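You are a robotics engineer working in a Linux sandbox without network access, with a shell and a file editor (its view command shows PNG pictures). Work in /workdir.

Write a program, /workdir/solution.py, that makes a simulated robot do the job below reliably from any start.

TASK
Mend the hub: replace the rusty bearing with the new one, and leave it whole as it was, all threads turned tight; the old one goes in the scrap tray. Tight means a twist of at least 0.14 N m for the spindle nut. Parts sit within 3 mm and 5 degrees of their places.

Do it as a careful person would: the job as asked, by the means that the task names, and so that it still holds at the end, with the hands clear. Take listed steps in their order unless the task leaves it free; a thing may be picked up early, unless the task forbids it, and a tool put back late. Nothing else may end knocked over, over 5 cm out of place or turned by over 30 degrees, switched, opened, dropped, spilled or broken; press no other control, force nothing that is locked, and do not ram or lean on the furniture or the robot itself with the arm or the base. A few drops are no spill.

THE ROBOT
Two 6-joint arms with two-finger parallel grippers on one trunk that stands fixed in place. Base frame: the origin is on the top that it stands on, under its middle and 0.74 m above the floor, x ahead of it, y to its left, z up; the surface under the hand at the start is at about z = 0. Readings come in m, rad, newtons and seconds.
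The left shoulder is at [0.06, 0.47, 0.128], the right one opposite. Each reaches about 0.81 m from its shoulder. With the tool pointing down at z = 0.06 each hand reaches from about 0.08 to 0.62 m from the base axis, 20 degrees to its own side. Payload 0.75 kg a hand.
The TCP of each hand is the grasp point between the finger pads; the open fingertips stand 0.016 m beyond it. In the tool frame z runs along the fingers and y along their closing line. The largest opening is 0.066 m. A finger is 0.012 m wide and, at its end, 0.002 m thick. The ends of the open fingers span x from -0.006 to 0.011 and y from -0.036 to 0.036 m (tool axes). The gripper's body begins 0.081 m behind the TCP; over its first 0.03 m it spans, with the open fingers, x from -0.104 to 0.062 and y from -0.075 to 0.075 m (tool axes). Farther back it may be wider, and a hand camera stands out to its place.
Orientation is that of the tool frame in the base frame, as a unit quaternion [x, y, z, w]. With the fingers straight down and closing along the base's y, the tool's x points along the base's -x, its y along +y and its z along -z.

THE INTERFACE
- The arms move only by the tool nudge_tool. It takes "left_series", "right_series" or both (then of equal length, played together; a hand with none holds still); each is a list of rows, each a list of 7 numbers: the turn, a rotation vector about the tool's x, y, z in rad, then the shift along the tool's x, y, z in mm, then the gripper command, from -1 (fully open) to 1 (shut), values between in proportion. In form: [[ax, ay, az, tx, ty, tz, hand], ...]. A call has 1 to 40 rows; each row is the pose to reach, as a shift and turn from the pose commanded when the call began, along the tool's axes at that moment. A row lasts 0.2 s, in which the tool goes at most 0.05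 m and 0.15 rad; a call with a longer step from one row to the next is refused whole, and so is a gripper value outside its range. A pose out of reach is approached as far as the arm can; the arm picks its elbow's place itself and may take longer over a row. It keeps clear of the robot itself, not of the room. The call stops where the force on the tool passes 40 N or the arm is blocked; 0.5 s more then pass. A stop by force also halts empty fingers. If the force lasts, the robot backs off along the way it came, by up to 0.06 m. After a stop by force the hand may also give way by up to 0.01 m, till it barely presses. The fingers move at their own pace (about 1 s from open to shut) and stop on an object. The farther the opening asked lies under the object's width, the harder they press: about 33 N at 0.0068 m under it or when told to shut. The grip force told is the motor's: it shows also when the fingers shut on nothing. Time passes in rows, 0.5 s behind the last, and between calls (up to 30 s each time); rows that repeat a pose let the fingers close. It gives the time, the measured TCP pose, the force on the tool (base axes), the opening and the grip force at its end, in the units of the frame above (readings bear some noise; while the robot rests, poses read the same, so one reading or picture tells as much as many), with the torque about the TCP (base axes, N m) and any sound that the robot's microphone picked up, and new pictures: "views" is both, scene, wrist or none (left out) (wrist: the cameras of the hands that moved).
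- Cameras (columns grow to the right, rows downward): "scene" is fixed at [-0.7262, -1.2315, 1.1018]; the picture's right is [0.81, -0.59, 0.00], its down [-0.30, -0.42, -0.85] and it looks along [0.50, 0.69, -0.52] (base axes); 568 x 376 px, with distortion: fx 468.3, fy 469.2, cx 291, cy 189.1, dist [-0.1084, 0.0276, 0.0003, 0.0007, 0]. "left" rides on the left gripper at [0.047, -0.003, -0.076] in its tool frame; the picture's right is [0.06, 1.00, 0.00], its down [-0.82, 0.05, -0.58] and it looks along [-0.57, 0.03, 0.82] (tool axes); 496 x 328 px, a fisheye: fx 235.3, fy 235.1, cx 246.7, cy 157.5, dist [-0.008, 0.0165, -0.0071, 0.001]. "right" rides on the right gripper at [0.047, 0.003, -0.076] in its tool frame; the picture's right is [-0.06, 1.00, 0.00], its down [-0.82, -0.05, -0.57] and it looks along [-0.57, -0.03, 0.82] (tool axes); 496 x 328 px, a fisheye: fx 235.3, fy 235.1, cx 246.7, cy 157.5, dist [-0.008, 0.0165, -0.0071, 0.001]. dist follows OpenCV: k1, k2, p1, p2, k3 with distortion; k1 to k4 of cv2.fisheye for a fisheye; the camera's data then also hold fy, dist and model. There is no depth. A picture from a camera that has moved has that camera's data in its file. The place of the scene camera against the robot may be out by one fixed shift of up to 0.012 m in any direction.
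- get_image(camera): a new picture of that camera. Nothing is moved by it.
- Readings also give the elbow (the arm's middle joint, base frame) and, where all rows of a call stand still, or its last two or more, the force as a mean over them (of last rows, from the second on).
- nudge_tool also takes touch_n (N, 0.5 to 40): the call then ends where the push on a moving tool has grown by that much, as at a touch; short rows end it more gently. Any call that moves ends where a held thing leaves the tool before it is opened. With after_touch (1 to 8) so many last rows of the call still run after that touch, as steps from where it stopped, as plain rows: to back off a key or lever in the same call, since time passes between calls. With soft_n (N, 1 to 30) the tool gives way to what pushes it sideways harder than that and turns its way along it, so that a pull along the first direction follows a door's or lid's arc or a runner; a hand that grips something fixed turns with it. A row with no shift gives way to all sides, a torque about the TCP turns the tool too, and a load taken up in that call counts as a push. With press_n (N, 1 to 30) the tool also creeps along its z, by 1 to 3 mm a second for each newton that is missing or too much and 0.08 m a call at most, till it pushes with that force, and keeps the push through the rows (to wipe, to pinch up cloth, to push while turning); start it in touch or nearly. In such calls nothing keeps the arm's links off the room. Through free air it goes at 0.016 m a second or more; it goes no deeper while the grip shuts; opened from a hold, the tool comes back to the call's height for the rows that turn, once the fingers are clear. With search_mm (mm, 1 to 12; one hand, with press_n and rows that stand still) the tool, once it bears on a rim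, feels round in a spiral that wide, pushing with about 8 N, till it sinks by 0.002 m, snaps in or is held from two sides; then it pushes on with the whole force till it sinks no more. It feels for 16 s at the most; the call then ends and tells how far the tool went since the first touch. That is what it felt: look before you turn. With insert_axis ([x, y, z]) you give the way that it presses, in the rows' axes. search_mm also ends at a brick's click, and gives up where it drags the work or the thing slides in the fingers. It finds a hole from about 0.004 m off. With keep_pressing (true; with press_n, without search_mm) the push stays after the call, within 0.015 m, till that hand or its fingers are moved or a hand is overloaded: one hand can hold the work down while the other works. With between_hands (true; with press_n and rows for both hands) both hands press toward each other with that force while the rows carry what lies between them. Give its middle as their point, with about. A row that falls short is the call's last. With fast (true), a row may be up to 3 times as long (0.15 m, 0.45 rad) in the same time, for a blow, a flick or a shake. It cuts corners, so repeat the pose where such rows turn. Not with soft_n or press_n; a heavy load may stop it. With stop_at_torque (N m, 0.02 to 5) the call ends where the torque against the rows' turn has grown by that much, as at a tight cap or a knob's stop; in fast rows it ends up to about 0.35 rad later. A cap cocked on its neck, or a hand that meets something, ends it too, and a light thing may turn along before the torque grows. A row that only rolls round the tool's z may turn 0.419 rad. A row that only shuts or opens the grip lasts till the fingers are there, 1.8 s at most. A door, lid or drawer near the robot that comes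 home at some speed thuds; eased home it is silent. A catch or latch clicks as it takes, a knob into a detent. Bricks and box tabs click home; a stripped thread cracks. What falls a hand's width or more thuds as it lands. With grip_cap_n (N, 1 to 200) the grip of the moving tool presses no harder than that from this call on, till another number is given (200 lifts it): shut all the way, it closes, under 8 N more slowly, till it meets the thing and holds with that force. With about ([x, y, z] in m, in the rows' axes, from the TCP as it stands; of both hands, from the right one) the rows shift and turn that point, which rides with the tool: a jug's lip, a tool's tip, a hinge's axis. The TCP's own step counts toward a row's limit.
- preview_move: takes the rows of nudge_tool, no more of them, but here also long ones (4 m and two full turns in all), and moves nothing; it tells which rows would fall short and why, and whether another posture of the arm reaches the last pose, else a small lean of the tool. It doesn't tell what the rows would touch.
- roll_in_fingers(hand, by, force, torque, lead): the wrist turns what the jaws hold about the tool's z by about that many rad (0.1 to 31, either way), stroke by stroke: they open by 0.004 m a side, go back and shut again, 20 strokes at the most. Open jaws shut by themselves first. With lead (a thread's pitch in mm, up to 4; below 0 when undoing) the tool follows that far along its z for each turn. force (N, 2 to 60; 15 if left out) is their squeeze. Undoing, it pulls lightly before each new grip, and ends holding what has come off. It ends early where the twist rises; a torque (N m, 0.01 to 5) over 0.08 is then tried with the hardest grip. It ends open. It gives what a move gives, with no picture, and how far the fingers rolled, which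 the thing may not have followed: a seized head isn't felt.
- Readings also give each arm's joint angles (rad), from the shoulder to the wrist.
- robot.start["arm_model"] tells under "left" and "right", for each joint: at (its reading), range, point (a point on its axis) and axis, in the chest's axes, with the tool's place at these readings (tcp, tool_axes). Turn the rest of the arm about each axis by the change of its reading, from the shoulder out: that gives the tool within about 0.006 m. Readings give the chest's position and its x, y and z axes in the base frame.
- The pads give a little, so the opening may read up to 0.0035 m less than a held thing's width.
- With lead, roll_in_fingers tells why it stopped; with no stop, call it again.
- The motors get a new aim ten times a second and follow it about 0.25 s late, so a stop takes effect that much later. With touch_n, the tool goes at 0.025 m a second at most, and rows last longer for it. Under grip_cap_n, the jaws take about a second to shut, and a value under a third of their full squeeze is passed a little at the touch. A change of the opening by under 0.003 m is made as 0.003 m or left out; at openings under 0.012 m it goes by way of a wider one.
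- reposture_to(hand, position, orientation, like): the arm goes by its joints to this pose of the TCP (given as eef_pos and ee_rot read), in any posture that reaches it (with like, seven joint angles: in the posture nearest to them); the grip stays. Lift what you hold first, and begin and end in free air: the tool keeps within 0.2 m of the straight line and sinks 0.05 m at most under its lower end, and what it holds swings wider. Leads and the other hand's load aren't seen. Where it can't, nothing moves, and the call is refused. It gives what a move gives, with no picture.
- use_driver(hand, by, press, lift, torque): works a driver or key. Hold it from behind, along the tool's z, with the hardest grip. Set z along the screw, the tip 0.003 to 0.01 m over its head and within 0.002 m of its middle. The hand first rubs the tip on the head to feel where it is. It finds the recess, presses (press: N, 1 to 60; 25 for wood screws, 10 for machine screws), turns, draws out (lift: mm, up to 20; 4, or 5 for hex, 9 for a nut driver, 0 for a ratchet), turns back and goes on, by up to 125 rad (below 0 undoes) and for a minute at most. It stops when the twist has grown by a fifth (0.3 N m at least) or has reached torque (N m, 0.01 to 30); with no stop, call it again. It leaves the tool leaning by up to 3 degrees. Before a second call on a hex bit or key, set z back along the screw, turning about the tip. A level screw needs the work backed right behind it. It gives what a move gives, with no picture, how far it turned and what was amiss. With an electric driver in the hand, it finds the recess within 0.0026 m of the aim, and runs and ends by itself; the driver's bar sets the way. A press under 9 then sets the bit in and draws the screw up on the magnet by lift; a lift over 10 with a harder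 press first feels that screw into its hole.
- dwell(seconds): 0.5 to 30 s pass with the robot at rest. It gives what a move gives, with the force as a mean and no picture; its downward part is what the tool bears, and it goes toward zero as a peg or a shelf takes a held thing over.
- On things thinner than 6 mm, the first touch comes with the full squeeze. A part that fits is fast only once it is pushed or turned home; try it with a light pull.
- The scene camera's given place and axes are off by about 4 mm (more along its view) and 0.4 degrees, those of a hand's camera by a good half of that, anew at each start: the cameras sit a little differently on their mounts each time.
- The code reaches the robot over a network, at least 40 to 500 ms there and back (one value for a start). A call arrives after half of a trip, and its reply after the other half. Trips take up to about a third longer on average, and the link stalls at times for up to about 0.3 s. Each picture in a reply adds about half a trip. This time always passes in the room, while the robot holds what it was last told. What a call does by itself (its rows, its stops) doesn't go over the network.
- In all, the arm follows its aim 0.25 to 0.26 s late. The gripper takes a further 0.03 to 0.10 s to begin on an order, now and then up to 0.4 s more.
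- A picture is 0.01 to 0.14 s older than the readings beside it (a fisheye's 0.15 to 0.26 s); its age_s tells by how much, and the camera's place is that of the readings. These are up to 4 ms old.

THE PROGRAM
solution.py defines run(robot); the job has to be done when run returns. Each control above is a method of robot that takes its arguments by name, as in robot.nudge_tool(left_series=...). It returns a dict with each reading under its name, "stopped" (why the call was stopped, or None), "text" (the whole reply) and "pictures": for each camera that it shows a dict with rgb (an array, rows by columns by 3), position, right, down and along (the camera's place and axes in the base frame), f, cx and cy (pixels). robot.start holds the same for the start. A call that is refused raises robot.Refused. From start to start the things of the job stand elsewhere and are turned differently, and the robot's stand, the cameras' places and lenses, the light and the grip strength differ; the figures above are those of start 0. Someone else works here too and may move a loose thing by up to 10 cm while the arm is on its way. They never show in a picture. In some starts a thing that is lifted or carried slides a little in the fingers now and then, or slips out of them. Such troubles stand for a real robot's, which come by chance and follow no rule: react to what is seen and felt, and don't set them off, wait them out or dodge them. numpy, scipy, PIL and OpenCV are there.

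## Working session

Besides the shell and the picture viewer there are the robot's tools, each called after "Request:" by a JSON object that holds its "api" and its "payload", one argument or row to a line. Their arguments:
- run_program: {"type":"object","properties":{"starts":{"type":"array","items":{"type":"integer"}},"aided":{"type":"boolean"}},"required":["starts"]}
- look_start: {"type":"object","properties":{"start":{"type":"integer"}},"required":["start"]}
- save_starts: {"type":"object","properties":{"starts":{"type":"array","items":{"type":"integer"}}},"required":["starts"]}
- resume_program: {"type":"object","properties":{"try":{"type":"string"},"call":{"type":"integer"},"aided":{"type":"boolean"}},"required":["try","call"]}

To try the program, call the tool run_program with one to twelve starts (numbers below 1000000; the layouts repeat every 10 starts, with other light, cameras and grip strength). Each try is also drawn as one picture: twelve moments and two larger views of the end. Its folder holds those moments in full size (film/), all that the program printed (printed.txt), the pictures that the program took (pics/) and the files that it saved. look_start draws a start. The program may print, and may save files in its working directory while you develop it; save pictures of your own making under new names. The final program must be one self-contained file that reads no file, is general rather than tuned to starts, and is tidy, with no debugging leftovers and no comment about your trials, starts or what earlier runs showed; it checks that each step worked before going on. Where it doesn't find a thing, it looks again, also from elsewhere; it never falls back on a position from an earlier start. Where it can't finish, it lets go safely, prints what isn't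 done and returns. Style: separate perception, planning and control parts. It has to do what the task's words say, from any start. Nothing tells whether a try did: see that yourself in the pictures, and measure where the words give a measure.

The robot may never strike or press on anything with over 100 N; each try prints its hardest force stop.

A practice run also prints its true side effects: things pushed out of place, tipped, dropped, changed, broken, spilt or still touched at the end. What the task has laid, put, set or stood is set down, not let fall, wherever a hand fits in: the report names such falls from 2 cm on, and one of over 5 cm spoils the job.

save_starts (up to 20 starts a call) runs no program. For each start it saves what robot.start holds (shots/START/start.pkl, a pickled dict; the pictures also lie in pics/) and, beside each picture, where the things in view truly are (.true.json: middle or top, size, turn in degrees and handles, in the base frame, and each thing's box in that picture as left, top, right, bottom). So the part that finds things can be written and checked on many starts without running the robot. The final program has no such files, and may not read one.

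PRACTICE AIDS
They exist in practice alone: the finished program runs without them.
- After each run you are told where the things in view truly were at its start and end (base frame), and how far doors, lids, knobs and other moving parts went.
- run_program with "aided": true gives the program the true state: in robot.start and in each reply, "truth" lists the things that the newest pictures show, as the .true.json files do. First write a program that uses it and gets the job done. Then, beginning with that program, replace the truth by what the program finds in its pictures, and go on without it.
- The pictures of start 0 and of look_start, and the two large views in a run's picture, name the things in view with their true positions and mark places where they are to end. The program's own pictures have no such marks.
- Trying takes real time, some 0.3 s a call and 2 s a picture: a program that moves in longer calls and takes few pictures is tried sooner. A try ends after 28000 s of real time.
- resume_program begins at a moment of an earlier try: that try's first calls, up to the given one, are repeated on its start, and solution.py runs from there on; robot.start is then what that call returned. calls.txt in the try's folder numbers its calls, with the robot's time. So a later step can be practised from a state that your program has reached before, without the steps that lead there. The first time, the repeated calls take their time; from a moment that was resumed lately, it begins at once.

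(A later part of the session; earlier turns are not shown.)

View /workdir/tmp/m.png

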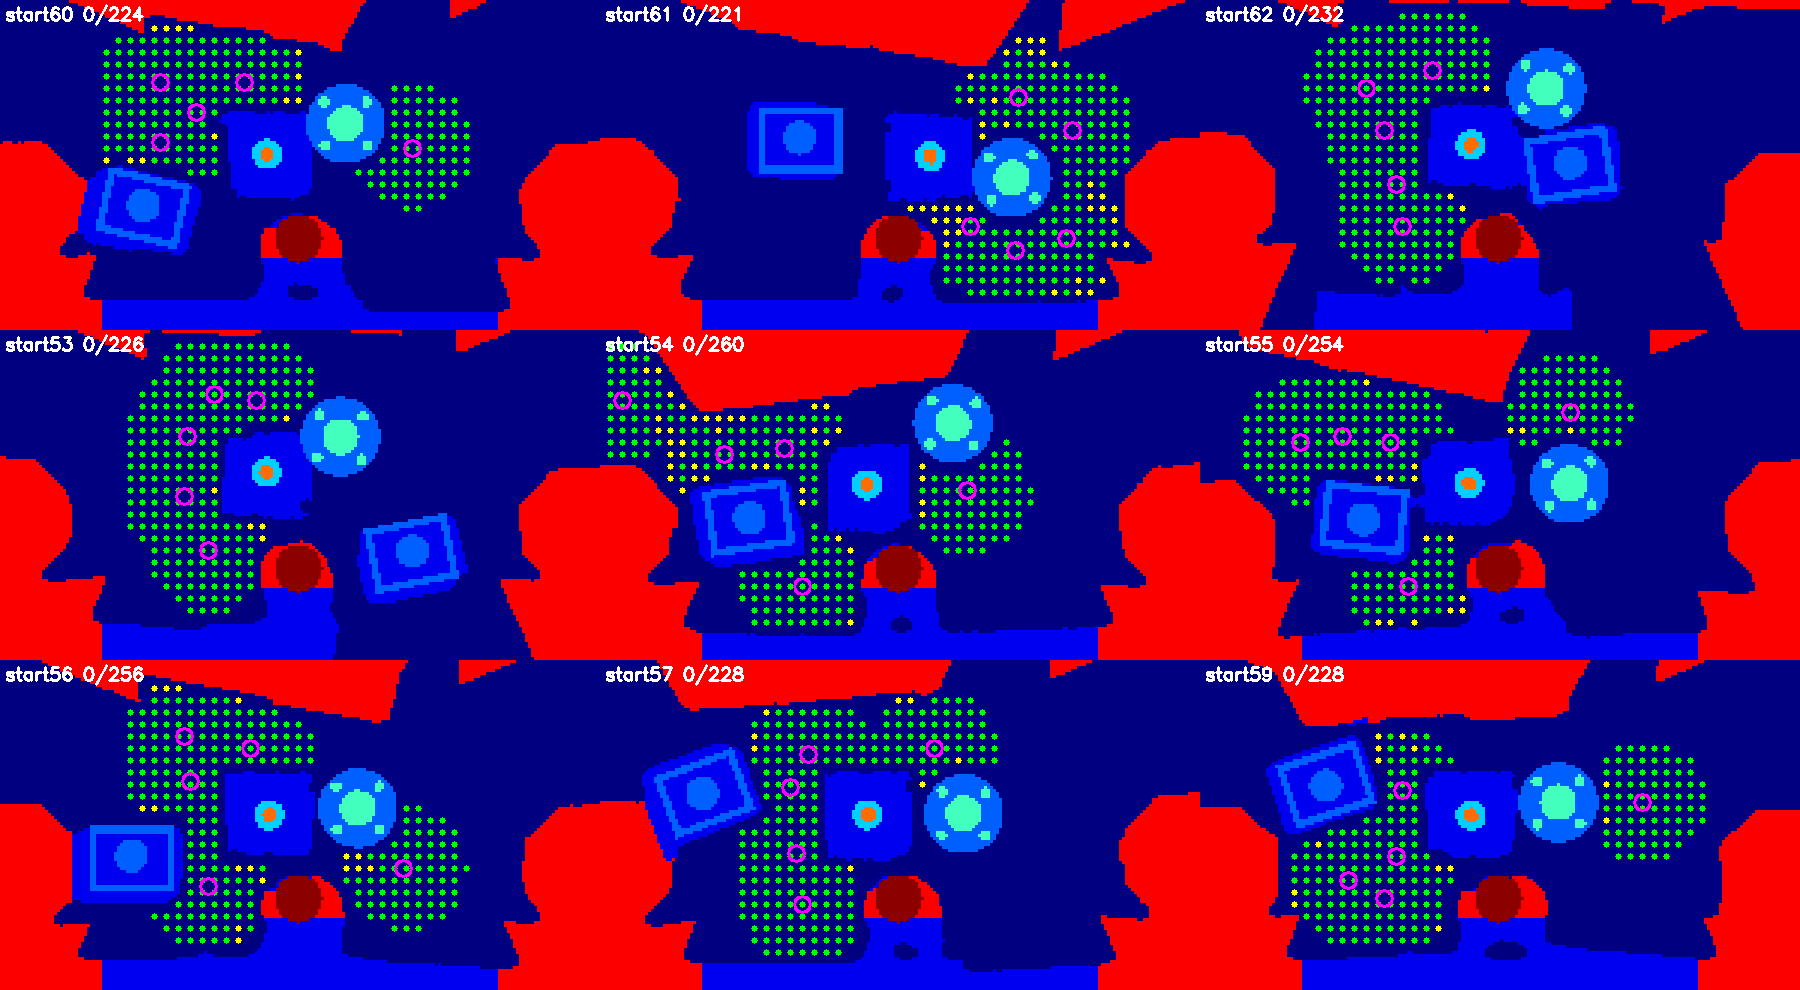

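Request:
{"api": "resume_program", "payload": {
  "try": "080_start61",
  "call": 583,
  "aided": true
}}

```text
start 61: the program ran to its end; ended at 1504 s after 244 calls; force stops 0; side effects: none; picture: runs/081_start61/film.png
truly, at the start (base frame, m): new bearing middle [0.027, -0.176, 0.008], turned -72.0 degrees; four-stud hub middle [0.14, -0.05, 0.076], turned -90.0 degrees; red grease cap middle [0.14, -0.05, 0.125], turned -90.0 degrees; scrap tray top [0.164, 0.168, 0.004], turned -91.0 degrees; hub leaflet middle [0.416, 0.058, 0.133], turned -98.0 degrees
truly, at the end (base frame, m): four-stud hub middle [0.141, -0.049, 0.076], turned -88.0 degrees; small outer bearing middle [0.14, -0.05, 0.098], turned -90.0 degrees; spindle washer middle [0.14, -0.05, 0.108], turned -110.0 degrees; red grease cap middle [0.141, -0.049, 0.125], turned -168.0 degrees; rusty bearing middle [0.171, 0.167, 0.012], turned -83.0 degrees; scrap tray top [0.164, 0.168, 0.004], turned -91.0 degrees; scrap tray middle [0.164, 0.168, 0.014], turned -91.0 degrees; hub leaflet middle [0.416, 0.058, 0.133], turned -98.0 degrees
589 Mishap: the nut is not where it was.
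=== finished 827
```

```bash
cd /workdir && python3 dev/build.py resume 080_start54 16
```

```text
['=== step 16 after call 524 fit the outer bearing\n']
built 2390 lines
undefined [] unused [] [] long []
```

Request:
{"api": "resume_program", "payload": {
  "try": "080_start54",
  "call": 524,
  "aided": true
}}

```text
start 54: the program ran to its end; ended at 1708 s after 356 calls; force stops 0; side effects: none; picture: runs/082_start54/film.png
truly, at the start (base frame, m): new bearing middle [0.132, -0.12, 0.008], turned 32.0 degrees; four-stud hub middle [0.14, 0.05, 0.076], turned -90.0 degrees; red grease cap middle [0.14, 0.05, 0.125], turned -90.0 degrees; scrap tray top [0.085, 0.246, 0.004], turned -79.0 degrees; hub leaflet middle [0.388, 0.146, 0.133], turned -81.0 degrees; scrap tray middle [0.085, 0.246, 0.014], turned -79.0 degrees
truly, at the end (base frame, m): four-stud hub middle [0.14, 0.051, 0.076], turned -90.0 degrees; red grease cap middle [0.14, 0.051, 0.125], turned 31.0 degrees; rusty bearing middle [0.086, 0.246, 0.012], turned -96.0 degrees; scrap tray top [0.084, 0.246, 0.004], turned -79.0 degrees; scrap tray middle [0.084, 0.246, 0.014], turned -79.0 degrees; hub leaflet middle [0.388, 0.146, 0.133], turned -81.0 degrees
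646 Mishap: the outer bearing is not in its place.
=== finished 880
```

```bash
cd /workdir && grep -n "Mishap\|^W\|===\|!!" runs/082_start54/trace.txt | head -60; sed -n 1,200p runs/082_start54/trace.txt | cut -c1-200 | sed -n 60,200p
```

```text
1:=== step 16 after call 524 fit the outer bearing
86: 646 Mishap: the outer bearing is not in its place.
103:=== step 17 after call 664 fit the washer
151:=== step 18 after call 704 fit the nut
271:=== step 19 after call 822 fit the cap
309: 854    !! None heard: snap
319:=== step 20 after call 859 turn the hub as it stood
343:=== finished 880
 611      ~ fit pic 611 P([139.8  51.   -0.2] tilt 0.3 yaw 0 s0.46) 
 615      . settle n1  l [157.1 101.6 128.7] off[ 0.2 -1.1 -0.3] F[ 0. -3.  6.] Tz-0.02 w0.0659
 616      ~ fit pic 616 P([139.3  52.4   0.2] tilt 0.4 yaw 2 s0.49) 
 616      ~ fit_twice pic 616 P([152.   86.8  72.7] tilt 0.1 yaw 0 s0.08) 
 616     < examine P([152.   86.8  72.7] tilt 0.1 yaw 0 s0.08)
 616     > examine outer bearing (P([93.9 48.3 72. ] tilt 0.0 yaw 0 s0.00)) 0.02 0.012
 620      . settle n1  l [109.6  28.7 123.8] off[ 0.4 -1.7 -2.8] F[ 2. -3.  4.] Tz-0.19 w0.0659
 621      ~ fit pic 621 P([141.7  50.9   2. ] tilt 0.7 yaw 0 s0.45) 
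 625      . settle n1  l [ 94.9  72.3 128. ] off[0.5 0.4 1.4] F[ 2. -3.  4.] Tz-0.17 w0.0659
 626      ~ fit pic 626 P([140.4  49.7   2.2] tilt 0.7 yaw -0 s0.41) 
 626      ~ fit_twice pic 626 P([107.1  32.3  72.6] tilt 0.0 yaw 0 s0.08) 
 626     < examine P([107.1  32.3  72.6] tilt 0.0 yaw 0 s0.08)
 626     > examine outer bearing (P([144.    6.8  72. ] tilt 0.0 yaw 0 s0.00)) 0.02 0.012
 630      . settle n1  l [121.8   1.9 128.4] off[-0.5 -0.9 -0.6] F[ 1. -5.  6.] Tz-0.04 w0.0659
 631      ~ fit pic 631 P([143.   52.7  -0.2] tilt 0.2 yaw 1 s0.36) 
 635      . settle n1  l [167.3  11.3 126.1] off[ 1.7  0.6 -2.9] F[ 2. -5.  4.] Tz0.02 w0.0659
 636      ~ fit pic 636 P([142.1  53.7   0.4] tilt 0.4 yaw 0 s0.43) 
 636      ~ fit_twice pic 636 P([126.1 -11.3  71.8] tilt 0.1 yaw -0 s0.03) 
 636     < examine P([126.1 -11.3  71.8] tilt 0.1 yaw -0 s0.03)
 636     > examine outer bearing (P([185.5  56.9  72. ] tilt 0.0 yaw 0 s0.00)) 0.02 0.012
 640      . settle n1  l [184.8  78.8 128.4] off[ 0.1 -0.  -0.6] F[ 2. -3.  5.] Tz-0.05 w0.0659
 641      ~ fit pic 641 P([139.9  54.2   1.2] tilt 0.3 yaw 0 s0.52) 
 645      . settle n1  l [186.8  33.3 130.8] off[ 0.6 -1.6  1.8] F[ 1. -2.  5.] Tz-0.01 w0.0659
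 646      ~ fit pic 646 P([141.6  54.    1.2] tilt 0.1 yaw 0 s0.45) 
 646      ~ fit_twice pic 646 P([172.1  79.5  72.9] tilt 0.0 yaw 0 s0.16) 
 646     < examine P([172.1  79.5  72.9] tilt 0.0 yaw 0 s0.16)
 646 Mishap: the outer bearing is not in its place.
 646  > recover outer bearing
 649   > locate outer bearing
 649    > examine outer bearing (P([139.7  52.6  90. ] tilt 0.0 yaw 0 s0.00) P([138.1  52.6  93.6] til 0.01 0.005
 653     . settle n1  l [132.3  30.7 208.8] off[-0.1 -1.1  0.4] F[  3. -18.   5.] Tz-0.01 w0.0659
 654     ~ fit pic 654 P([140.6  52.3  -0.1] tilt 0.2 yaw -1 s0.53) 
 658     . settle n1  l [148.   73.3 208.7] off[ 1.1 -0.   0.3] F[  3. -16.   6.] Tz0.01 w0.0659
 659     ~ fit pic 659 P([139.2  52.4  -0.1] tilt 0.1 yaw -1 s0.51) 
 659     ~ fit_twice pic 659 P([141.3  52.1  88.9] tilt 0.5 yaw -0 s0.58) uter bearing d[ 1.3  2.1 -1.1] t0 y-88.0
 659    < examine P([141.3  52.1  88.9] tilt 0.5 yaw -0 s0.58)
 659  > mount outer bearing
 659   > confirm left outer bearing
 659    > see_seat left outer bearing
 663     . settle n1  l [139.6  50.6 162.5] off[-0.5  0.5  2.5] F[ 0. -3. -4.] Tz0.01 w0.0659
 664     ~ fit pic 664 P([140.7  52.5  -0. ] tilt 0.1 yaw 0 s0.46) 
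 664     ~ fit pic 664 P([140.   51.6  87.9] tilt 0.3 yaw -0 s0.79) uter bearing d[-0.   1.6 -2.1] t0 y-88.0
 664    < see_seat P([140.   51.6  87.9] tilt 0.3 yaw -0 s0.79)
=== step 17 after call 664 fit the washer
 664  > mount washer
 664   > fetch washer
 664    > take washer
 664     > reach_for washer
 664      > grasp left washer P([190.6 289.7   1.3] tilt 0.0 yaw -65 s0.00) 0.051 ()
 664      < grasp (-2.515 0)
 668      . settle n1  l [189.4 288.6  65.4] off[0.9 0.4 0.1] F[ 1. -2.  6.] Tz-0.06 w0.0659
 669      ~ fit pic 669 P([190.2 289.6   2.5] tilt 0.1 yaw -65 s0.88) indle washer d[-0.8  1.6  2. ] t0 y-156.0
 670      . settle n1  l [187.  288.6  31.7] off[-1.2  0.5  0.2] F[ 3. -1.  6.] Tz0.01 w0.0509
 671      ~ fit pic 671 P([191.  290.4   2.7] tilt 0.2 yaw -65 s0.84) indle washer d[-0.   2.4  2.2] t0 y-156.0
 674      . settle n3  l [189.1 289.   26.4] off[-0.   0.3 -0.6] F[ 2. -1.  6.] Tz-0.05 w0.0509
 675        .. l [189.  289.6  22.9] off[-0.1  0.9 -1.1] F[-0. -0.  5.] Tz-0.06 w0.0509
 676        .. l [189.4 289.2  20.6] off[ 0.3  0.5 -0.4] F[ 1. -2.  6.] Tz-0.05 w0.0509
 677        .. l [189.8 289.2  18.8] off[0.7 0.5 0.8] F[ 1. -1. 16.] Tz-0.04 w0.0506
 677      . lower n3 True l [189.8 289.2  18.8] off[0.7 0.5 0.8] F[ 1. -1. 16.] Tz-0.04 w0.0506
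 678     < reach_for P([191.  290.4   2.9] tilt 0.0 yaw 0 s0.00)
 679     . jaws n1  l [190.1 289.2  18.8] off[0.3 0.  0. ] F[ 4. -6.  2.] Tz-0.03 w0.0317
 679     > draw_up
 680      > gauge
 681       W spindle washer [0.19, 0.289, 0.021] tilt 0 yaw -156.0 was [0.191, 0.288, 0.002] -156.0
 681       ~ fit_held pic 681 P([189.9 291.8  21.8] tilt 0.2 yaw -0 s0.79) indle washer d[-0.1  2.8  2.3] t0 y-156.0
 681   < fetch left
 681   > slide_on
 681    > hook_on
 686     . settle n2  l [138.7  55.4 151.1] off[-0.2 -1.  -0. ] F[ 0. -3.  5.] Tz-0.02 w0.0317
 686     > gauge
 687      W spindle washer [0.139, 0.051, 0.136] tilt 12 yaw -92.0 was [0.19, 0.289, 0.021] -156.0
 687      ~ fit_held pic 687 P([139.1  53.7 135.1] tilt 12.1 yaw 65 s0.65) indle washer d[0.1 2.7 0.6] t12 y-92.0
 692     . settle n5  l [138.3  57.3 146.6] off[-1.   1.2 -0.6] F[ 0. -2.  5.] Tz-0.04 w0.0317
 693       .. l [137.9  56.5 139.2] off[-1.2  0.6  0.1] F[ 2. -3.  5.] Tz-0.05 w0.0317
 694       .. l [139.3  54.7 133.3] off[-0.5  2.7 -1.8] F[-2. 11. -1.] Tz0.03 w0.0317
 695       .. l [139.8  54.5 132.2] off[0.4 0.6 1.1] F[  1. -12.   3.] Tz-0.04 w0.0317
 695    > slide_down 0.106
 696       .. l [139.4  54.8 127.6] off[-0.   0.9 -0.5] F[ 2. -3.  6.] Tz-0.01 w0.0317
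 697       .. l [139.7  54.7 125.9] off[0.3 0.8 0.8] F[ 3. -4.  8.] Tz0.07 w0.0317
 698       .. l [140.3  54.7 124.7] off[0.9 0.8 2.6] F[ 2.  1. 11.] Tz0.01 w0.0317
 699       .. l [140.3  54.6 124.4] off[0.9 0.7 5.3] F[ 1.  1. 14.] Tz-0.10 w0.0317
 699     . lower n4 True l [140.3  54.6 124.4] off[0.9 0.7 5.3] F[ 1.  1. 14.] Tz-0.10 w0.0317
 699    > let_go 0.005
 701     . jaws n1  l [140.9  54.9 125.2] off[0.6 0.3 0.8] F[ 1. -3.  3.] Tz0.04 w0.0339
 702   > confirm left washer
 702    > see_seat left washer
 703     . settle n1  l [139.7  48.5 160.2] off[-0.4 -1.6  0.2] F[-4. 14. -5.] Tz-0.03 w0.0656
 704     W spindle washer [0.14, 0.05, 0.108] tilt 0 yaw -89.0 was [0.139, 0.051, 0.136] -92.0
 704     ~ fit pic 704 P([140.2  53.7   0.2] tilt 0.1 yaw -0 s0.46) 
 704     ~ fit pic 704 P([140.2  52.4 105.2] tilt 0.1 yaw -0 s0.57) uter bearing d[ 0.2  2.4 15.2] t0 y-88.0 | indle washer d[ 0.2  2.4 -1.3] t0 y-89.0
 704    < see_seat P([140.2  52.4 105.2] tilt 0.1 yaw -0 s0.57)
=== step 18 after call 704 fit the nut
 704  > mount nut
 704   > fetch nut
 704    > take nut
 704     > reach_for nut
 704      > grasp left nut P([201.2 190.2   1. ] tilt 0.0 yaw -94 s0.00) 0.0504 ()
 704      < grasp (-3.213 0)
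 709      . settle n2  l [199.1 188.8  77.4] off[ 0.4 -1.5 -0.7] F[ 2. -1.  5.] Tz-0.02 w0.0656
 710      ~ fit pic 710 P([200.5 190.1   1.6] tilt 0.1 yaw -93 s0.59) spindle nut d[-0.5  2.1  1.6] t0 y-92.0
 711      . settle n1  l [199.  189.7  44.4] off[ 1.  -0.5  0.7] F[ 2. -1.  5.] Tz-0.07 w0.0506
 712      ~ fit pic 712 P([201.8 190.3   2.5] tilt 0.1 yaw -93 s0.49) spindle nut d[0.8 2.3 2.5] t0 y-92.0
 715      . settle n3  l [199.2 190.8  23.9] off[-0.4  0.1  0.1] F[ 2. -3.  5.] Tz-0.03 w0.0506
 715     < reach_for P([201.8 190.3   2.5] tilt 0.1 yaw -93 s0.49)
 716     . jaws n1  l [199.1 190.1  23.5] off[-0.5 -0.6 -0.3] F[-1.  0.  8.] Tz-0.05 w0.0275
 716     > draw_up
 717      > gauge
 718       W spindle nut [0.2, 0.189, 0.027] tilt 0 yaw -92.0 was [0.201, 0.188, 0.008] -92.0
 718       ~ fit_held pic 718 P([200.9 191.8  21.7] tilt 0.6 yaw -94 s0.46) spindle nut d[0.9 2.8 2.7] t0 y-92.0
 718   < fetch left
 718   > screw_on
 718    > bring_over 0.13 0.1884
 723     . settle n2  l [143.8  53.8 151.4] off[1.2 0.8 0.4] F[ 1. -3.  5.] Tz0.04 w0.0275
 723     > gauge
 724      W spindle nut [0.143, 0.051, 0.136] tilt 1 yaw 103.0 was [0.2, 0.189, 0.027] -92.0
 724      ~ fit_held pic 724 P([141.3  53.5 130.3] tilt 0.4 yaw 101 s0.42) spindle nut d[-1.7  2.5  2.3] t1 y103.0
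 725     . settle n1  l [142.2  53.5 150.9] off[ 0.1  0.5 -0.3] F[  2. -12.   1.] Tz-0.01 w0.0275
 725    > slide_down 0.119
 726       .. l [142.2  52.9 147.1] off[ 0.1 -0.1 -1.1] F[ 1. -2.  4.] Tz0.02 w0.0275
 727       .. l [141.9  53.  144.4] off[-0.2  0.  -0.8] F[ 0. -3.  6.] Tz0.01 w0.0275
 728       .. l [141.7  53.  142.1] off[-0.4  0.  -0.1] F[ 1. -2. 10.] Tz-0.02 w0.0275
 729       .. l [141.7  53.  142.1] off[-0.4  0.   2.9] F[ 2. -8. 16.] Tz-0.03 w0.0275
 729     . lower n4 True l [141.7  53.  142.1] off[-0.4  0.   2.9] F[ 2. -8. 16.] Tz-0.03 w0.0275
 730    . roll n1 True l [138.3  52.4 140.9] off[0. 0. 0.] F[-1. -3. 11.] Tz0.08 w0.0275
 731    . jaws n1  l [138.4  52.2 140.8] off[ 0.1 -0.2 -0.1] F[ 1. -6.  2.] Tz0.01 w0.0445
 732    . roll n1 True l [141.8  53.2 137.7] off[0. 0. 0.] F[-2.  6.  0.] Tz-0.02 w0.0445
 733    . settle n1  l [140.   53.6 138.3] off[ 0.3  1.  -1.5] F[-2. 13. -5.] Tz-0.02 w0.0445
 734    . jaws n1  l [139.7  52.6 139.5] off[ 0.   0.  -0.3] F[-2. 10.  1.] Tz0.03 w0.0278
 735      .. l [139.8  52.6 139.4] off[0.1 0.  1.6] F[ 2. -7. 14.] Tz0.02 w0.0278
 736    . roll n1 True l [140.1  52.7 138.7] off[0. 0. 0.] F[ 1. -5. 11.] Tz0.06 w0.0278
 737    . jaws n1  l [140.2  52.4 138.6] off[ 0.1 -0.3 -0.1] F[ 2. -5.  2.] Tz0.00 w0.0448
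 738    . roll n1 True l [139.6  52.9 136.4] off[0. 0. 0.] F[ 1. -0.  3.] Tz-0.04 w0.0448
 740    . settle n2  l [140.3  51.8 138.5] off[ 0.6 -0.8 -0.5] F[ 1. -4.  6.] Tz-0.01 w0.0448
 741    . jaws n1  l [139.2  52.4 138.1] off[-0.5 -0.2 -0.9] F[ 0. -2.  8.] Tz-0.02 w0.0278
 742      .. l [139.3  52.4 138.1] off[-0.4 -0.2  1.1] F[-0. -5. 15.] Tz-0.04 w0.0278
 743    . roll n1 True l [140.4  52.6 137.2] off[0. 0. 0.] F[-2. -1. 10.] Tz0.00 w0.0278
 744    . jaws n1  l [140.4  52.3 137. ] off[ 0.  -0.3 -0.2] F[ 2. -7.  2.] Tz0.00 w0.0448
 745    . roll n1 True l [140.   52.6 134.7] off[0. 0. 0.] F[0. 0. 3.] Tz-0.05 w0.0448
 746    . settle n1  l [139.7  52.8 140.2] off[0.  0.2 1.9] F[-0.  2. -7.] Tz-0.07 w0.0448
 747    . jaws n1  l [139.9  52.7 140.7] off[0.2 0.1 2.4] F[ 1. -3. -4.] Tz0.01 w0.0278
 748      .. l [140.   52.7 140.7] off[0.3 0.1 4.4] F[-1. -1. 12.] Tz-0.06 w0.0278
```

```bash
cd /workdir && sed -n 1,60p runs/082_start54/trace.txt | cut -c1-220; sed -n 1,40p runs/080_start54/trace.txt >/dev/null; grep -n "=== step 1[56]" runs/080_start54/trace.txt
```

```text
=== step 16 after call 524 fit the outer bearing
 524  > mount outer bearing
 524   > confirm left outer bearing
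 524    > see_seat left outer bearing
 528     . settle n1  l [139.3  48.9 161.4] off[-0.8 -1.2  1.4] F[-0. -2. -4.] Tz-0.02 w0.0659
 529     ~ fit pic 529 P([141.5  52.5  -0. ] tilt 0.6 yaw -1 s0.40) 
 529     ~ fit pic 529 P([139.3  52.4  89.6] tilt 0.1 yaw -0 s0.24) uter bearing d[ -0.7   1.4 -20.4] t1 y-87.0
 529    < see_seat P([139.3  52.4  89.6] tilt 0.1 yaw -0 s0.24)
 529    > locate outer bearing
 529     > examine outer bearing (P([139.7  52.6  90. ] tilt 0.0 yaw 0 s0.00) P([138.1  52.6  93.6] til 0.01 0.005
 533      . settle n1  l [132.2  30.7 209.9] off[-0.2 -1.1  1.5] F[  4. -17.   6.] Tz0.00 w0.0659
 534      ~ fit pic 534 P([141.   52.5   0. ] tilt 0.2 yaw 1 s0.42) 
 538      . settle n1  l [147.4  73.8 207.9] off[ 0.5  0.5 -0.5] F[  3. -14.   4.] Tz0.02 w0.0659
 539      ~ fit pic 539 P([138.9  52.1  -0.4] tilt 0.2 yaw -2 s0.44) 
 539      ~ fit_twice pic 539 P([140.1  52.9 110.1] tilt 0.0 yaw -0 s0.48) uter bearing d[0.1 1.9 0.1] t1 y-87.0
 539     < examine P([140.1  52.9 110.1] tilt 0.0 yaw -0 s0.48)
 539     > see_seat left outer bearing
 543      . settle n1  l [140.1  50.  158.7] off[-0.  -0.1 -1.3] F[ 1. -9. -1.] Tz0.06 w0.0659
 544      ~ fit pic 544 P([141.3  52.8  -0. ] tilt 0.5 yaw -1 s0.41) 
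 544      ~ fit pic 544 P([139.9  52.9  89.8] tilt 0.0 yaw -0 s0.23) uter bearing d[ -0.1   1.9 -20.2] t1 y-87.0
 544     < see_seat P([139.9  52.9  89.8] tilt 0.0 yaw -0 s0.23)
 544     > see_studs
 545      . settle n1  l [138.2  51.2 182.6] off[-1.9  1.1  1.6] F[-1.  1. -8.] Tz-0.04 w0.0659
 546      ~ fit_hub pic 546 P([140.4  52.3  39.8] tilt 0.2 yaw 50 s0.52) new bearing d[ 0.4  2.3 -5.2] t0 y94.0 | our-stud hub d[-0.6  2.3 -0.2] t0 y-82.0
 546     > survey
 556     < survey (   )
 556     ~ find_upright pic 556 P([-41.4 147.9   0. ] tilt 0.0 yaw -0 s0.36) d grease cap d[-10.4 -10.1  -0.5] t0 y-13.0
 556     > find_changes (   ) outer bearing arr
 556     < find_changes ([40.0, 205.0, 0.0] [80.0, 295.0, 0.0] [25.0, 265.0, 0.0] [115.0, 95.0, 0.0])
 556     > examine outer bearing (P([ 40. 205.   0.] tilt 0.0 yaw 0 s0.00)) 0.02 0.012
 560      . settle n1  l [ 21.4 213.   57.5] off[2.2 0.8 0.5] F[-1. -2.  6.] Tz-0.03 w0.0659
 565      . settle n1  l [ 61.8 194.7  59.2] off[ 1.1 -3.   2.2] F[-1. -3.  6.] Tz-0.06 w0.0659
 566      ~ fit_twice pic 566 P([ 60.4 184.1   0.5] tilt 0.0 yaw 0 s-0.69) 
 566     < examine P([ 60.4 184.1   0.5] tilt 0.0 yaw 0 s-0.69)
 566     > examine outer bearing (P([ 80. 295.   0.] tilt 0.0 yaw 0 s0.00)) 0.02 0.012
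 570      . settle n1  l [ 60.3 292.6  57.6] off[2.2 0.1 0.6] F[-1. -2.  7.] Tz0.09 w0.0659
 575      . settle n1  l [102.8 299.5  57.4] off[1.  2.1 0.4] F[ 0. -2.  7.] Tz-0.04 w0.0659
 576      ~ fit_twice pic 576 P([101.2 306.1   0.1] tilt 0.0 yaw 0 s-0.57) 
 576     < examine P([101.2 306.1   0.1] tilt 0.0 yaw 0 s-0.57)
 576     > examine outer bearing (P([ 25. 265.   0.] tilt 0.0 yaw 0 s0.00)) 0.02 0.012
 580      . settle n1  l [  4.6 259.8  57.3] off[0.3 2.5 0.3] F[-2. -1.  6.] Tz0.05 w0.0659
 585      . settle n1  l [ 45.7 272.6  56.4] off[ 0.1  0.  -0.6] F[ 2. -2.  5.] Tz-0.02 w0.0659
 586      ~ fit_twice pic 586 P([ 15.5 249.3  -0.7] tilt 0.0 yaw -0 s-0.03) 
 586     < examine P([ 15.5 249.3  -0.7] tilt 0.0 yaw -0 s-0.03)
 586     > examine outer bearing (P([115.  95.   0.] tilt 0.0 yaw 0 s0.00)) 0.02 0.012
 590      . settle n1  l [103.6  73.  120.8] off[ 0.6 -1.8  1.2] F[ 2. -4.  5.] Tz-0.03 w0.0659
 591      ~ fit pic 591 P([139.3  52.1   1.3] tilt 0.9 yaw 1 s0.34) 
 595      . settle n1  l [138.  101.1 117.9] off[ 0.5 -1.  -1.7] F[ 0. -3.  5.] Tz-0.04 w0.0659
 596      W small outer bearing [0.14, 0.05, 0.098] tilt 0 yaw -88.0 was [0.14, 0.051, 0.118] -87.0
 596      ~ fit pic 596 P([138.1  53.3   2.5] tilt 1.0 yaw 1 s0.33) 
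 596      ~ fit_twice pic 596 P([102.3  94.    0.1] tilt 0.0 yaw 0 s0.14) 
 596     < examine P([102.3  94.    0.1] tilt 0.0 yaw 0 s0.14)
 596     > examine outer bearing (P([-41.4 147.9   0. ] tilt 0.0 yaw 0 s0.00)) 0.02 0.012
 600      . settle n1  l [-60.2 157.4  58.5] off[-0.2 -2.3  1.5] F[-1. -2.  6.] Tz-0.01 w0.0659
 605      . settle n1  l [-22.  134.4  58.9] off[ 0.8 -1.6  1.9] F[-1. -4.  5.] Tz-0.02 w0.0659
 606      ~ fit_twice pic 606 P([-28.  151.1   0.4] tilt 0.0 yaw -0 s-0.59) d grease cap d[ 3.  -6.9 -0.1] t0 y-13.0
 606     < examine P([0. 0. 0.] tilt 0.0 yaw 0 s0.00)
 606     > examine outer bearing (P([135.4  98.4  72. ] tilt 0.0 yaw 0 s0.00)) 0.02 0.012
 610      . settle n1  l [115.2  91.2 131.7] off[ 1.4 -2.8  2.7] F[ 1. -2.  5.] Tz-0.02 w0.0659
 611      ~ fit pic 611 P([139.8  51.   -0.2] tilt 0.3 yaw 0 s0.46) 
464:=== step 15 after call 456 put back the hub
532:=== step 16 after call 524 fit the outer bearing
```

```bash
cd /workdir && rm -rf tmp/src_083 && cp -r src tmp/src_083 && python3 dev/build.py dev
```

```text
built 2390 lines
undefined [] unused [] [] long []
```

Request:
{"api": "run_program", "payload": {
  "starts": [63,64,65,66,67,68,69,70,71,72],
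  "aided": true
}}

```text
start 63: the program ran to its end; ended at 1907 s after 943 calls; force stops 1, the hardest at 48 N; side effects: none; picture: runs/083_start63/film.png
truly, at the start (base frame, m): new bearing middle [0.212, 0.185, 0.008], turned 31.0 degrees; four-stud hub middle [0.16, 0.05, 0.076], turned 90.0 degrees; red grease cap middle [0.16, 0.05, 0.125], turned 90.0 degrees; scrap tray middle [0.024, -0.187, 0.014], turned 101.0 degrees
truly, at the end (base frame, m): new bearing middle [0.286, 0.244, 0.008], turned 29.0 degrees; bearing spacer middle [0.16, 0.05, 0.075], turned 93.0 degrees; four-stud hub middle [0.221, -0.074, 0.036], turned 80.0 degrees; small outer bearing middle [0.221, -0.075, 0.058], turned 80.0 degrees; spindle washer middle [0.292, 0.15, 0.002], turned -32.0 degrees; spindle nut middle [0.05, 0.157, 0.008], turned -88.0 degrees; red grease cap middle [0.115, 0.191, 0.018], turned 61.0 degrees; rusty bearing middle [0.16, 0.051, 0.053], turned 87.0 degrees; scrap tray top [0.024, -0.187, 0.004], turned 101.0 degrees; scrap tray middle [0.024, -0.187, 0.014], turned 101.0 degrees
307 Mishap: the left arm was stopped on its way: stopped in row 8 (left hand): the force on the tool passed its limit at 48 N (the readings are from after the stop); the commanded pose is now the measured one.
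384 Mishap: the spacer is not where it was.
460 Mishap: the spacer is not where it was.
536 Mishap: the spacer is not where it was.
630 Mishap: the spacer is not to be seen.
730 Mishap: the spacer is not where it was.
823 Mishap: the spacer is not where it was.
930 Mishap: the spacer is not where it was.
=== TROUBLE 11 930 no more tries

start 64: the program ran to its end; ended at 1366 s after 781 calls; force stops 0; side effects: none; picture: runs/083_start64/film.png
truly, at the start (base frame, m): new bearing middle [0.132, -0.12, 0.008], turned 32.0 degrees; four-stud hub middle [0.14, 0.05, 0.076], turned -90.0 degrees; red grease cap middle [0.14, 0.05, 0.125], turned -90.0 degrees; scrap tray top [0.085, 0.246, 0.004], turned -79.0 degrees; hub leaflet middle [0.388, 0.146, 0.133], turned -81.0 degrees; scrap tray middle [0.085, 0.246, 0.014], turned -79.0 degrees
truly, at the end (base frame, m): four-stud hub middle [0.141, 0.05, 0.076], turned -89.0 degrees; red grease cap middle [0.141, 0.05, 0.125], turned -99.0 degrees; rusty bearing middle [0.087, 0.246, 0.012], turned -96.0 degrees; scrap tray top [0.084, 0.246, 0.004], turned -79.0 degrees; scrap tray middle [0.084, 0.246, 0.014], turned -79.0 degrees; hub leaflet middle [0.388, 0.146, 0.133], turned -81.0 degrees
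505 Mishap: the outer bearing is not in its place.
=== finished 781

start 65: the program ran to its end; ended at 1498 s after 808 calls; force stops 0; side effects: none; picture: runs/083_start65/film.png
truly, at the start (base frame, m): new bearing middle [0.183, -0.159, 0.008], turned 12.0 degrees; four-stud hub middle [0.14, 0.05, 0.076], turned -90.0 degrees; red grease cap middle [0.14, 0.05, 0.125], turned -90.0 degrees; scrap tray top [0.086, 0.222, 0.004], turned -100.0 degrees; hub leaflet middle [0.417, 0.171, 0.133], turned -105.0 degrees; scrap tray middle [0.086, 0.222, 0.014], turned -100.0 degrees
truly, at the end (base frame, m): four-stud hub middle [0.141, 0.05, 0.076], turned -90.0 degrees; red grease cap middle [0.141, 0.05, 0.125], turned -157.0 degrees; rusty bearing middle [0.078, 0.225, 0.012], turned -98.0 degrees; scrap tray top [0.08, 0.221, 0.004], turned -100.0 degrees; scrap tray middle [0.08, 0.221, 0.014], turned -100.0 degrees; hub leaflet middle [0.417, 0.171, 0.133], turned -105.0 degrees
387 Mishap: the new bearing is not where it was.
=== finished 808

start 66: the program ran to its end; ended at 1566 s after 825 calls; force stops 0; side effects: none; picture: runs/083_start66/film.png
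truly, at the start (base frame, m): new bearing middle [0.143, -0.106, 0.008], turned 159.0 degrees; four-stud hub middle [0.14, 0.05, 0.076], turned -90.0 degrees; red grease cap middle [0.14, 0.05, 0.125], turned -90.0 degrees; scrap tray top [0.069, 0.278, 0.004], turned -91.0 degrees; scrap tray middle [0.069, 0.278, 0.014], turned -91.0 degrees; hub leaflet middle [0.432, 0.073, 0.133], turned -101.0 degrees
truly, at the end (base frame, m): four-stud hub middle [0.139, 0.051, 0.076], turned -90.0 degrees; red grease cap middle [0.139, 0.051, 0.125], turned -64.0 degrees; rusty bearing middle [0.069, 0.282, 0.012], turned -99.0 degrees; scrap tray top [0.069, 0.278, 0.004], turned -91.0 degrees; scrap tray middle [0.069, 0.278, 0.014], turned -91.0 degrees; hub leaflet middle [0.432, 0.073, 0.133], turned -101.0 degrees
43 Mishap: the right arm was stopped on its way: stopped in row 7 (right hand): the held thing left the tool; the commanded pose is now the measured one.
=== finished 825

start 67: the program ran to its end; ended at 1562 s after 765 calls; force stops 1, the hardest at 42 N; side effects: none; picture: runs/083_start67/film.png
truly, at the start (base frame, m): new bearing middle [0.247, -0.062, 0.008], turned 151.0 degrees; four-stud hub middle [0.14, 0.05, 0.076], turned -90.0 degrees; red grease cap middle [0.14, 0.05, 0.125], turned -90.0 degrees; scrap tray top [0.178, 0.32, 0.004], turned -70.0 degrees; hub leaflet middle [0.427, 0.148, 0.133], turned -85.0 degrees; scrap tray middle [0.178, 0.32, 0.014], turned -70.0 degrees
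truly, at the end (base frame, m): four-stud hub middle [0.14, 0.05, 0.076], turned -90.0 degrees; red grease cap middle [0.14, 0.05, 0.125], turned -82.0 degrees; rusty bearing middle [0.171, 0.324, 0.012], turned -91.0 degrees; scrap tray top [0.171, 0.32, 0.004], turned -66.0 degrees; scrap tray middle [0.171, 0.32, 0.014], turned -66.0 degrees; hub leaflet middle [0.427, 0.148, 0.133], turned -85.0 degrees
=== finished 765

start 68: the program ran to its end; ended at 5253 s after 2373 calls; force stops 3, the hardest at 52 N; side effects: none; picture: runs/083_start68/film.png
truly, at the start (base frame, m): new bearing middle [0.133, -0.157, 0.008], turned -139.0 degrees; four-stud hub middle [0.14, 0.05, 0.076], turned -90.0 degrees; red grease cap middle [0.14, 0.05, 0.125], turned -90.0 degrees; scrap tray top [0.139, 0.296, 0.004], turned -63.0 degrees; hub leaflet middle [0.398, 0.047, 0.133], turned -101.0 degrees; scrap tray middle [0.139, 0.296, 0.014], turned -63.0 degrees
truly, at the end (base frame, m): new bearing middle [-0.028, -0.232, 0.008], turned -91.0 degrees; bearing spacer middle [0.191, 0.205, 0.012], turned 115.0 degrees; four-stud hub middle [0.131, -0.123, 0.036], turned -98.0 degrees; small outer bearing middle [0.13, -0.123, 0.058], turned -94.0 degrees; spindle washer middle [-0.019, 0.168, 0.002], turned 167.0 degrees; spindle nut middle [0.214, 0.185, 0.008], turned 14.0 degrees; red grease cap middle [0.059, 0.178, 0.018], turned 154.0 degrees; rusty bearing middle [0.142, 0.3, 0.012], turned -78.0 degrees; scrap tray top [0.139, 0.297, 0.004], turned -63.0 degrees; scrap tray middle [0.139, 0.297, 0.014], turned -63.0 degrees; hub leaflet middle [0.398, 0.047, 0.133], turned -101.0 degrees
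41 Mishap: the right arm was stopped on its way: stopped in row 6 (right hand): the held thing left the tool; the commanded pose is now the measured one.
364 Mishap: the left arm was stopped on its way: stopped in row 7 (left hand): the held thing left the tool; the commanded pose is now the measured one.
465 Mishap: the spacer is not to be seen.
581 Mishap: the spacer is not to be seen.
708 Mishap: the spacer is not where it was.
837 Mishap: the spacer is not to be seen.
977 Mishap: the spacer is not where it was.
1116 Mishap: the right arm was stopped on its way: stopped in row 5 (right hand): the force on the tool passed its limit at 49 N (the readings are from after the stop); the commanded pose is now the measured one.
1308 Mishap: the new bearing is not where it was.
1453 Mishap: the fingers do not find the new bearing.
1604 Mishap: the fingers do not find the new bearing.
1756 Mishap: the fingers do not find the new bearing.
1906 Mishap: the fingers do not find the new bearing.
2063 Mishap: the new bearing does not come up.
2216 Mishap: the fingers do not find the new bearing.
2367 Mishap: the fingers do not find the new bearing.
=== TROUBLE 13 2367 no more tries

start 69: the program ran to its end; ended at 1702 s after 913 calls; force stops 0; side effects: none; picture: runs/083_start69/film.png
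truly, at the start (base frame, m): new bearing middle [0.158, -0.238, 0.008], turned -88.0 degrees; four-stud hub middle [0.14, 0.05, 0.076], turned -90.0 degrees; red grease cap middle [0.14, 0.05, 0.125], turned -90.0 degrees; scrap tray top [0.193, 0.287, 0.004], turned -74.0 degrees; hub leaflet middle [0.393, 0.109, 0.133], turned -90.0 degrees; scrap tray middle [0.193, 0.287, 0.014], turned -74.0 degrees
truly, at the end (base frame, m): four-stud hub middle [0.141, 0.05, 0.076], turned -91.0 degrees; red grease cap middle [0.141, 0.05, 0.125], turned -98.0 degrees; rusty bearing middle [0.182, 0.289, 0.012], turned -81.0 degrees; scrap tray top [0.188, 0.285, 0.004], turned -74.0 degrees; scrap tray middle [0.188, 0.285, 0.014], turned -74.0 degrees; hub leaflet middle [0.393, 0.109, 0.133], turned -90.0 degrees
370 Mishap: the new bearing is not where it was.
=== finished 913

start 70: the program ran to its end; ended at 1347 s after 766 calls; force stops 0; side effects: none; picture: runs/083_start70/film.png
truly, at the start (base frame, m): new bearing middle [0.151, -0.19, 0.008], turned 143.0 degrees; four-stud hub middle [0.14, 0.05, 0.076], turned -90.0 degrees; red grease cap middle [0.14, 0.05, 0.125], turned -90.0 degrees; scrap tray top [0.054, 0.26, 0.004], turned -103.0 degrees; hub leaflet middle [0.447, 0.123, 0.133], turned -99.0 degrees; scrap tray middle [0.054, 0.26, 0.014], turned -103.0 degrees
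truly, at the end (base frame, m): four-stud hub middle [0.14, 0.05, 0.076], turned -90.0 degrees; red grease cap middle [0.14, 0.05, 0.125], turned -98.0 degrees; rusty bearing middle [0.056, 0.255, 0.012], turned -108.0 degrees; scrap tray top [0.057, 0.259, 0.004], turned -103.0 degrees; scrap tray middle [0.057, 0.259, 0.014], turned -103.0 degrees; hub leaflet middle [0.447, 0.123, 0.133], turned -99.0 degrees
393 Mishap: the spacer is not where it was.
=== finished 766

start 71: the program ran to its end; ended at 1838 s after 967 calls; force stops 0; side effects: none; picture: runs/083_start71/film.png
truly, at the start (base frame, m): new bearing middle [0.027, -0.176, 0.008], turned -72.0 degrees; four-stud hub middle [0.14, -0.05, 0.076], turned -90.0 degrees; red grease cap middle [0.14, -0.05, 0.125], turned -90.0 degrees; scrap tray top [0.164, 0.168, 0.004], turned -91.0 degrees; hub leaflet middle [0.416, 0.058, 0.133], turned -98.0 degrees; scrap tray middle [0.164, 0.168, 0.014], turned -91.0 degrees
truly, at the end (base frame, m): four-stud hub middle [0.141, -0.051, 0.076], turned -90.0 degrees; small outer bearing middle [0.14, -0.05, 0.098], turned -68.0 degrees; spindle washer middle [0.14, -0.05, 0.108], turned -163.0 degrees; spindle nut middle [0.14, -0.05, 0.118], turned 78.0 degrees; red grease cap middle [0.141, -0.051, 0.125], turned -100.0 degrees; rusty bearing middle [0.17, 0.171, 0.012], turned -94.0 degrees; scrap tray top [0.164, 0.168, 0.004], turned -91.0 degrees; scrap tray middle [0.164, 0.168, 0.014], turned -91.0 degrees; hub leaflet middle [0.416, 0.058, 0.133], turned -98.0 degrees
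264 Mishap: a stud of the hub is not in the fingers.
=== finished 967

start 72: the program ran to its end; ended at 1403 s after 735 calls; force stops 0; side effects: none; picture: runs/083_start72/film.png
truly, at the start (base frame, m): new bearing middle [0.181, 0.196, 0.008], turned 2.0 degrees; four-stud hub middle [0.16, 0.05, 0.076], turned 90.0 degrees; red grease cap middle [0.16, 0.05, 0.125], turned 90.0 degrees; scrap tray top [0.132, -0.114, 0.004], turned 97.0 degrees; scrap tray middle [0.132, -0.114, 0.014], turned 97.0 degrees
truly, at the end (base frame, m): four-stud hub middle [0.161, 0.051, 0.076], turned 89.0 degrees; red grease cap middle [0.161, 0.051, 0.125], turned 86.0 degrees; rusty bearing middle [0.126, -0.119, 0.012], turned 105.0 degrees; scrap tray top [0.132, -0.114, 0.004], turned 97.0 degrees; scrap tray middle [0.132, -0.114, 0.014], turned 97.0 degrees
=== finished 735
```

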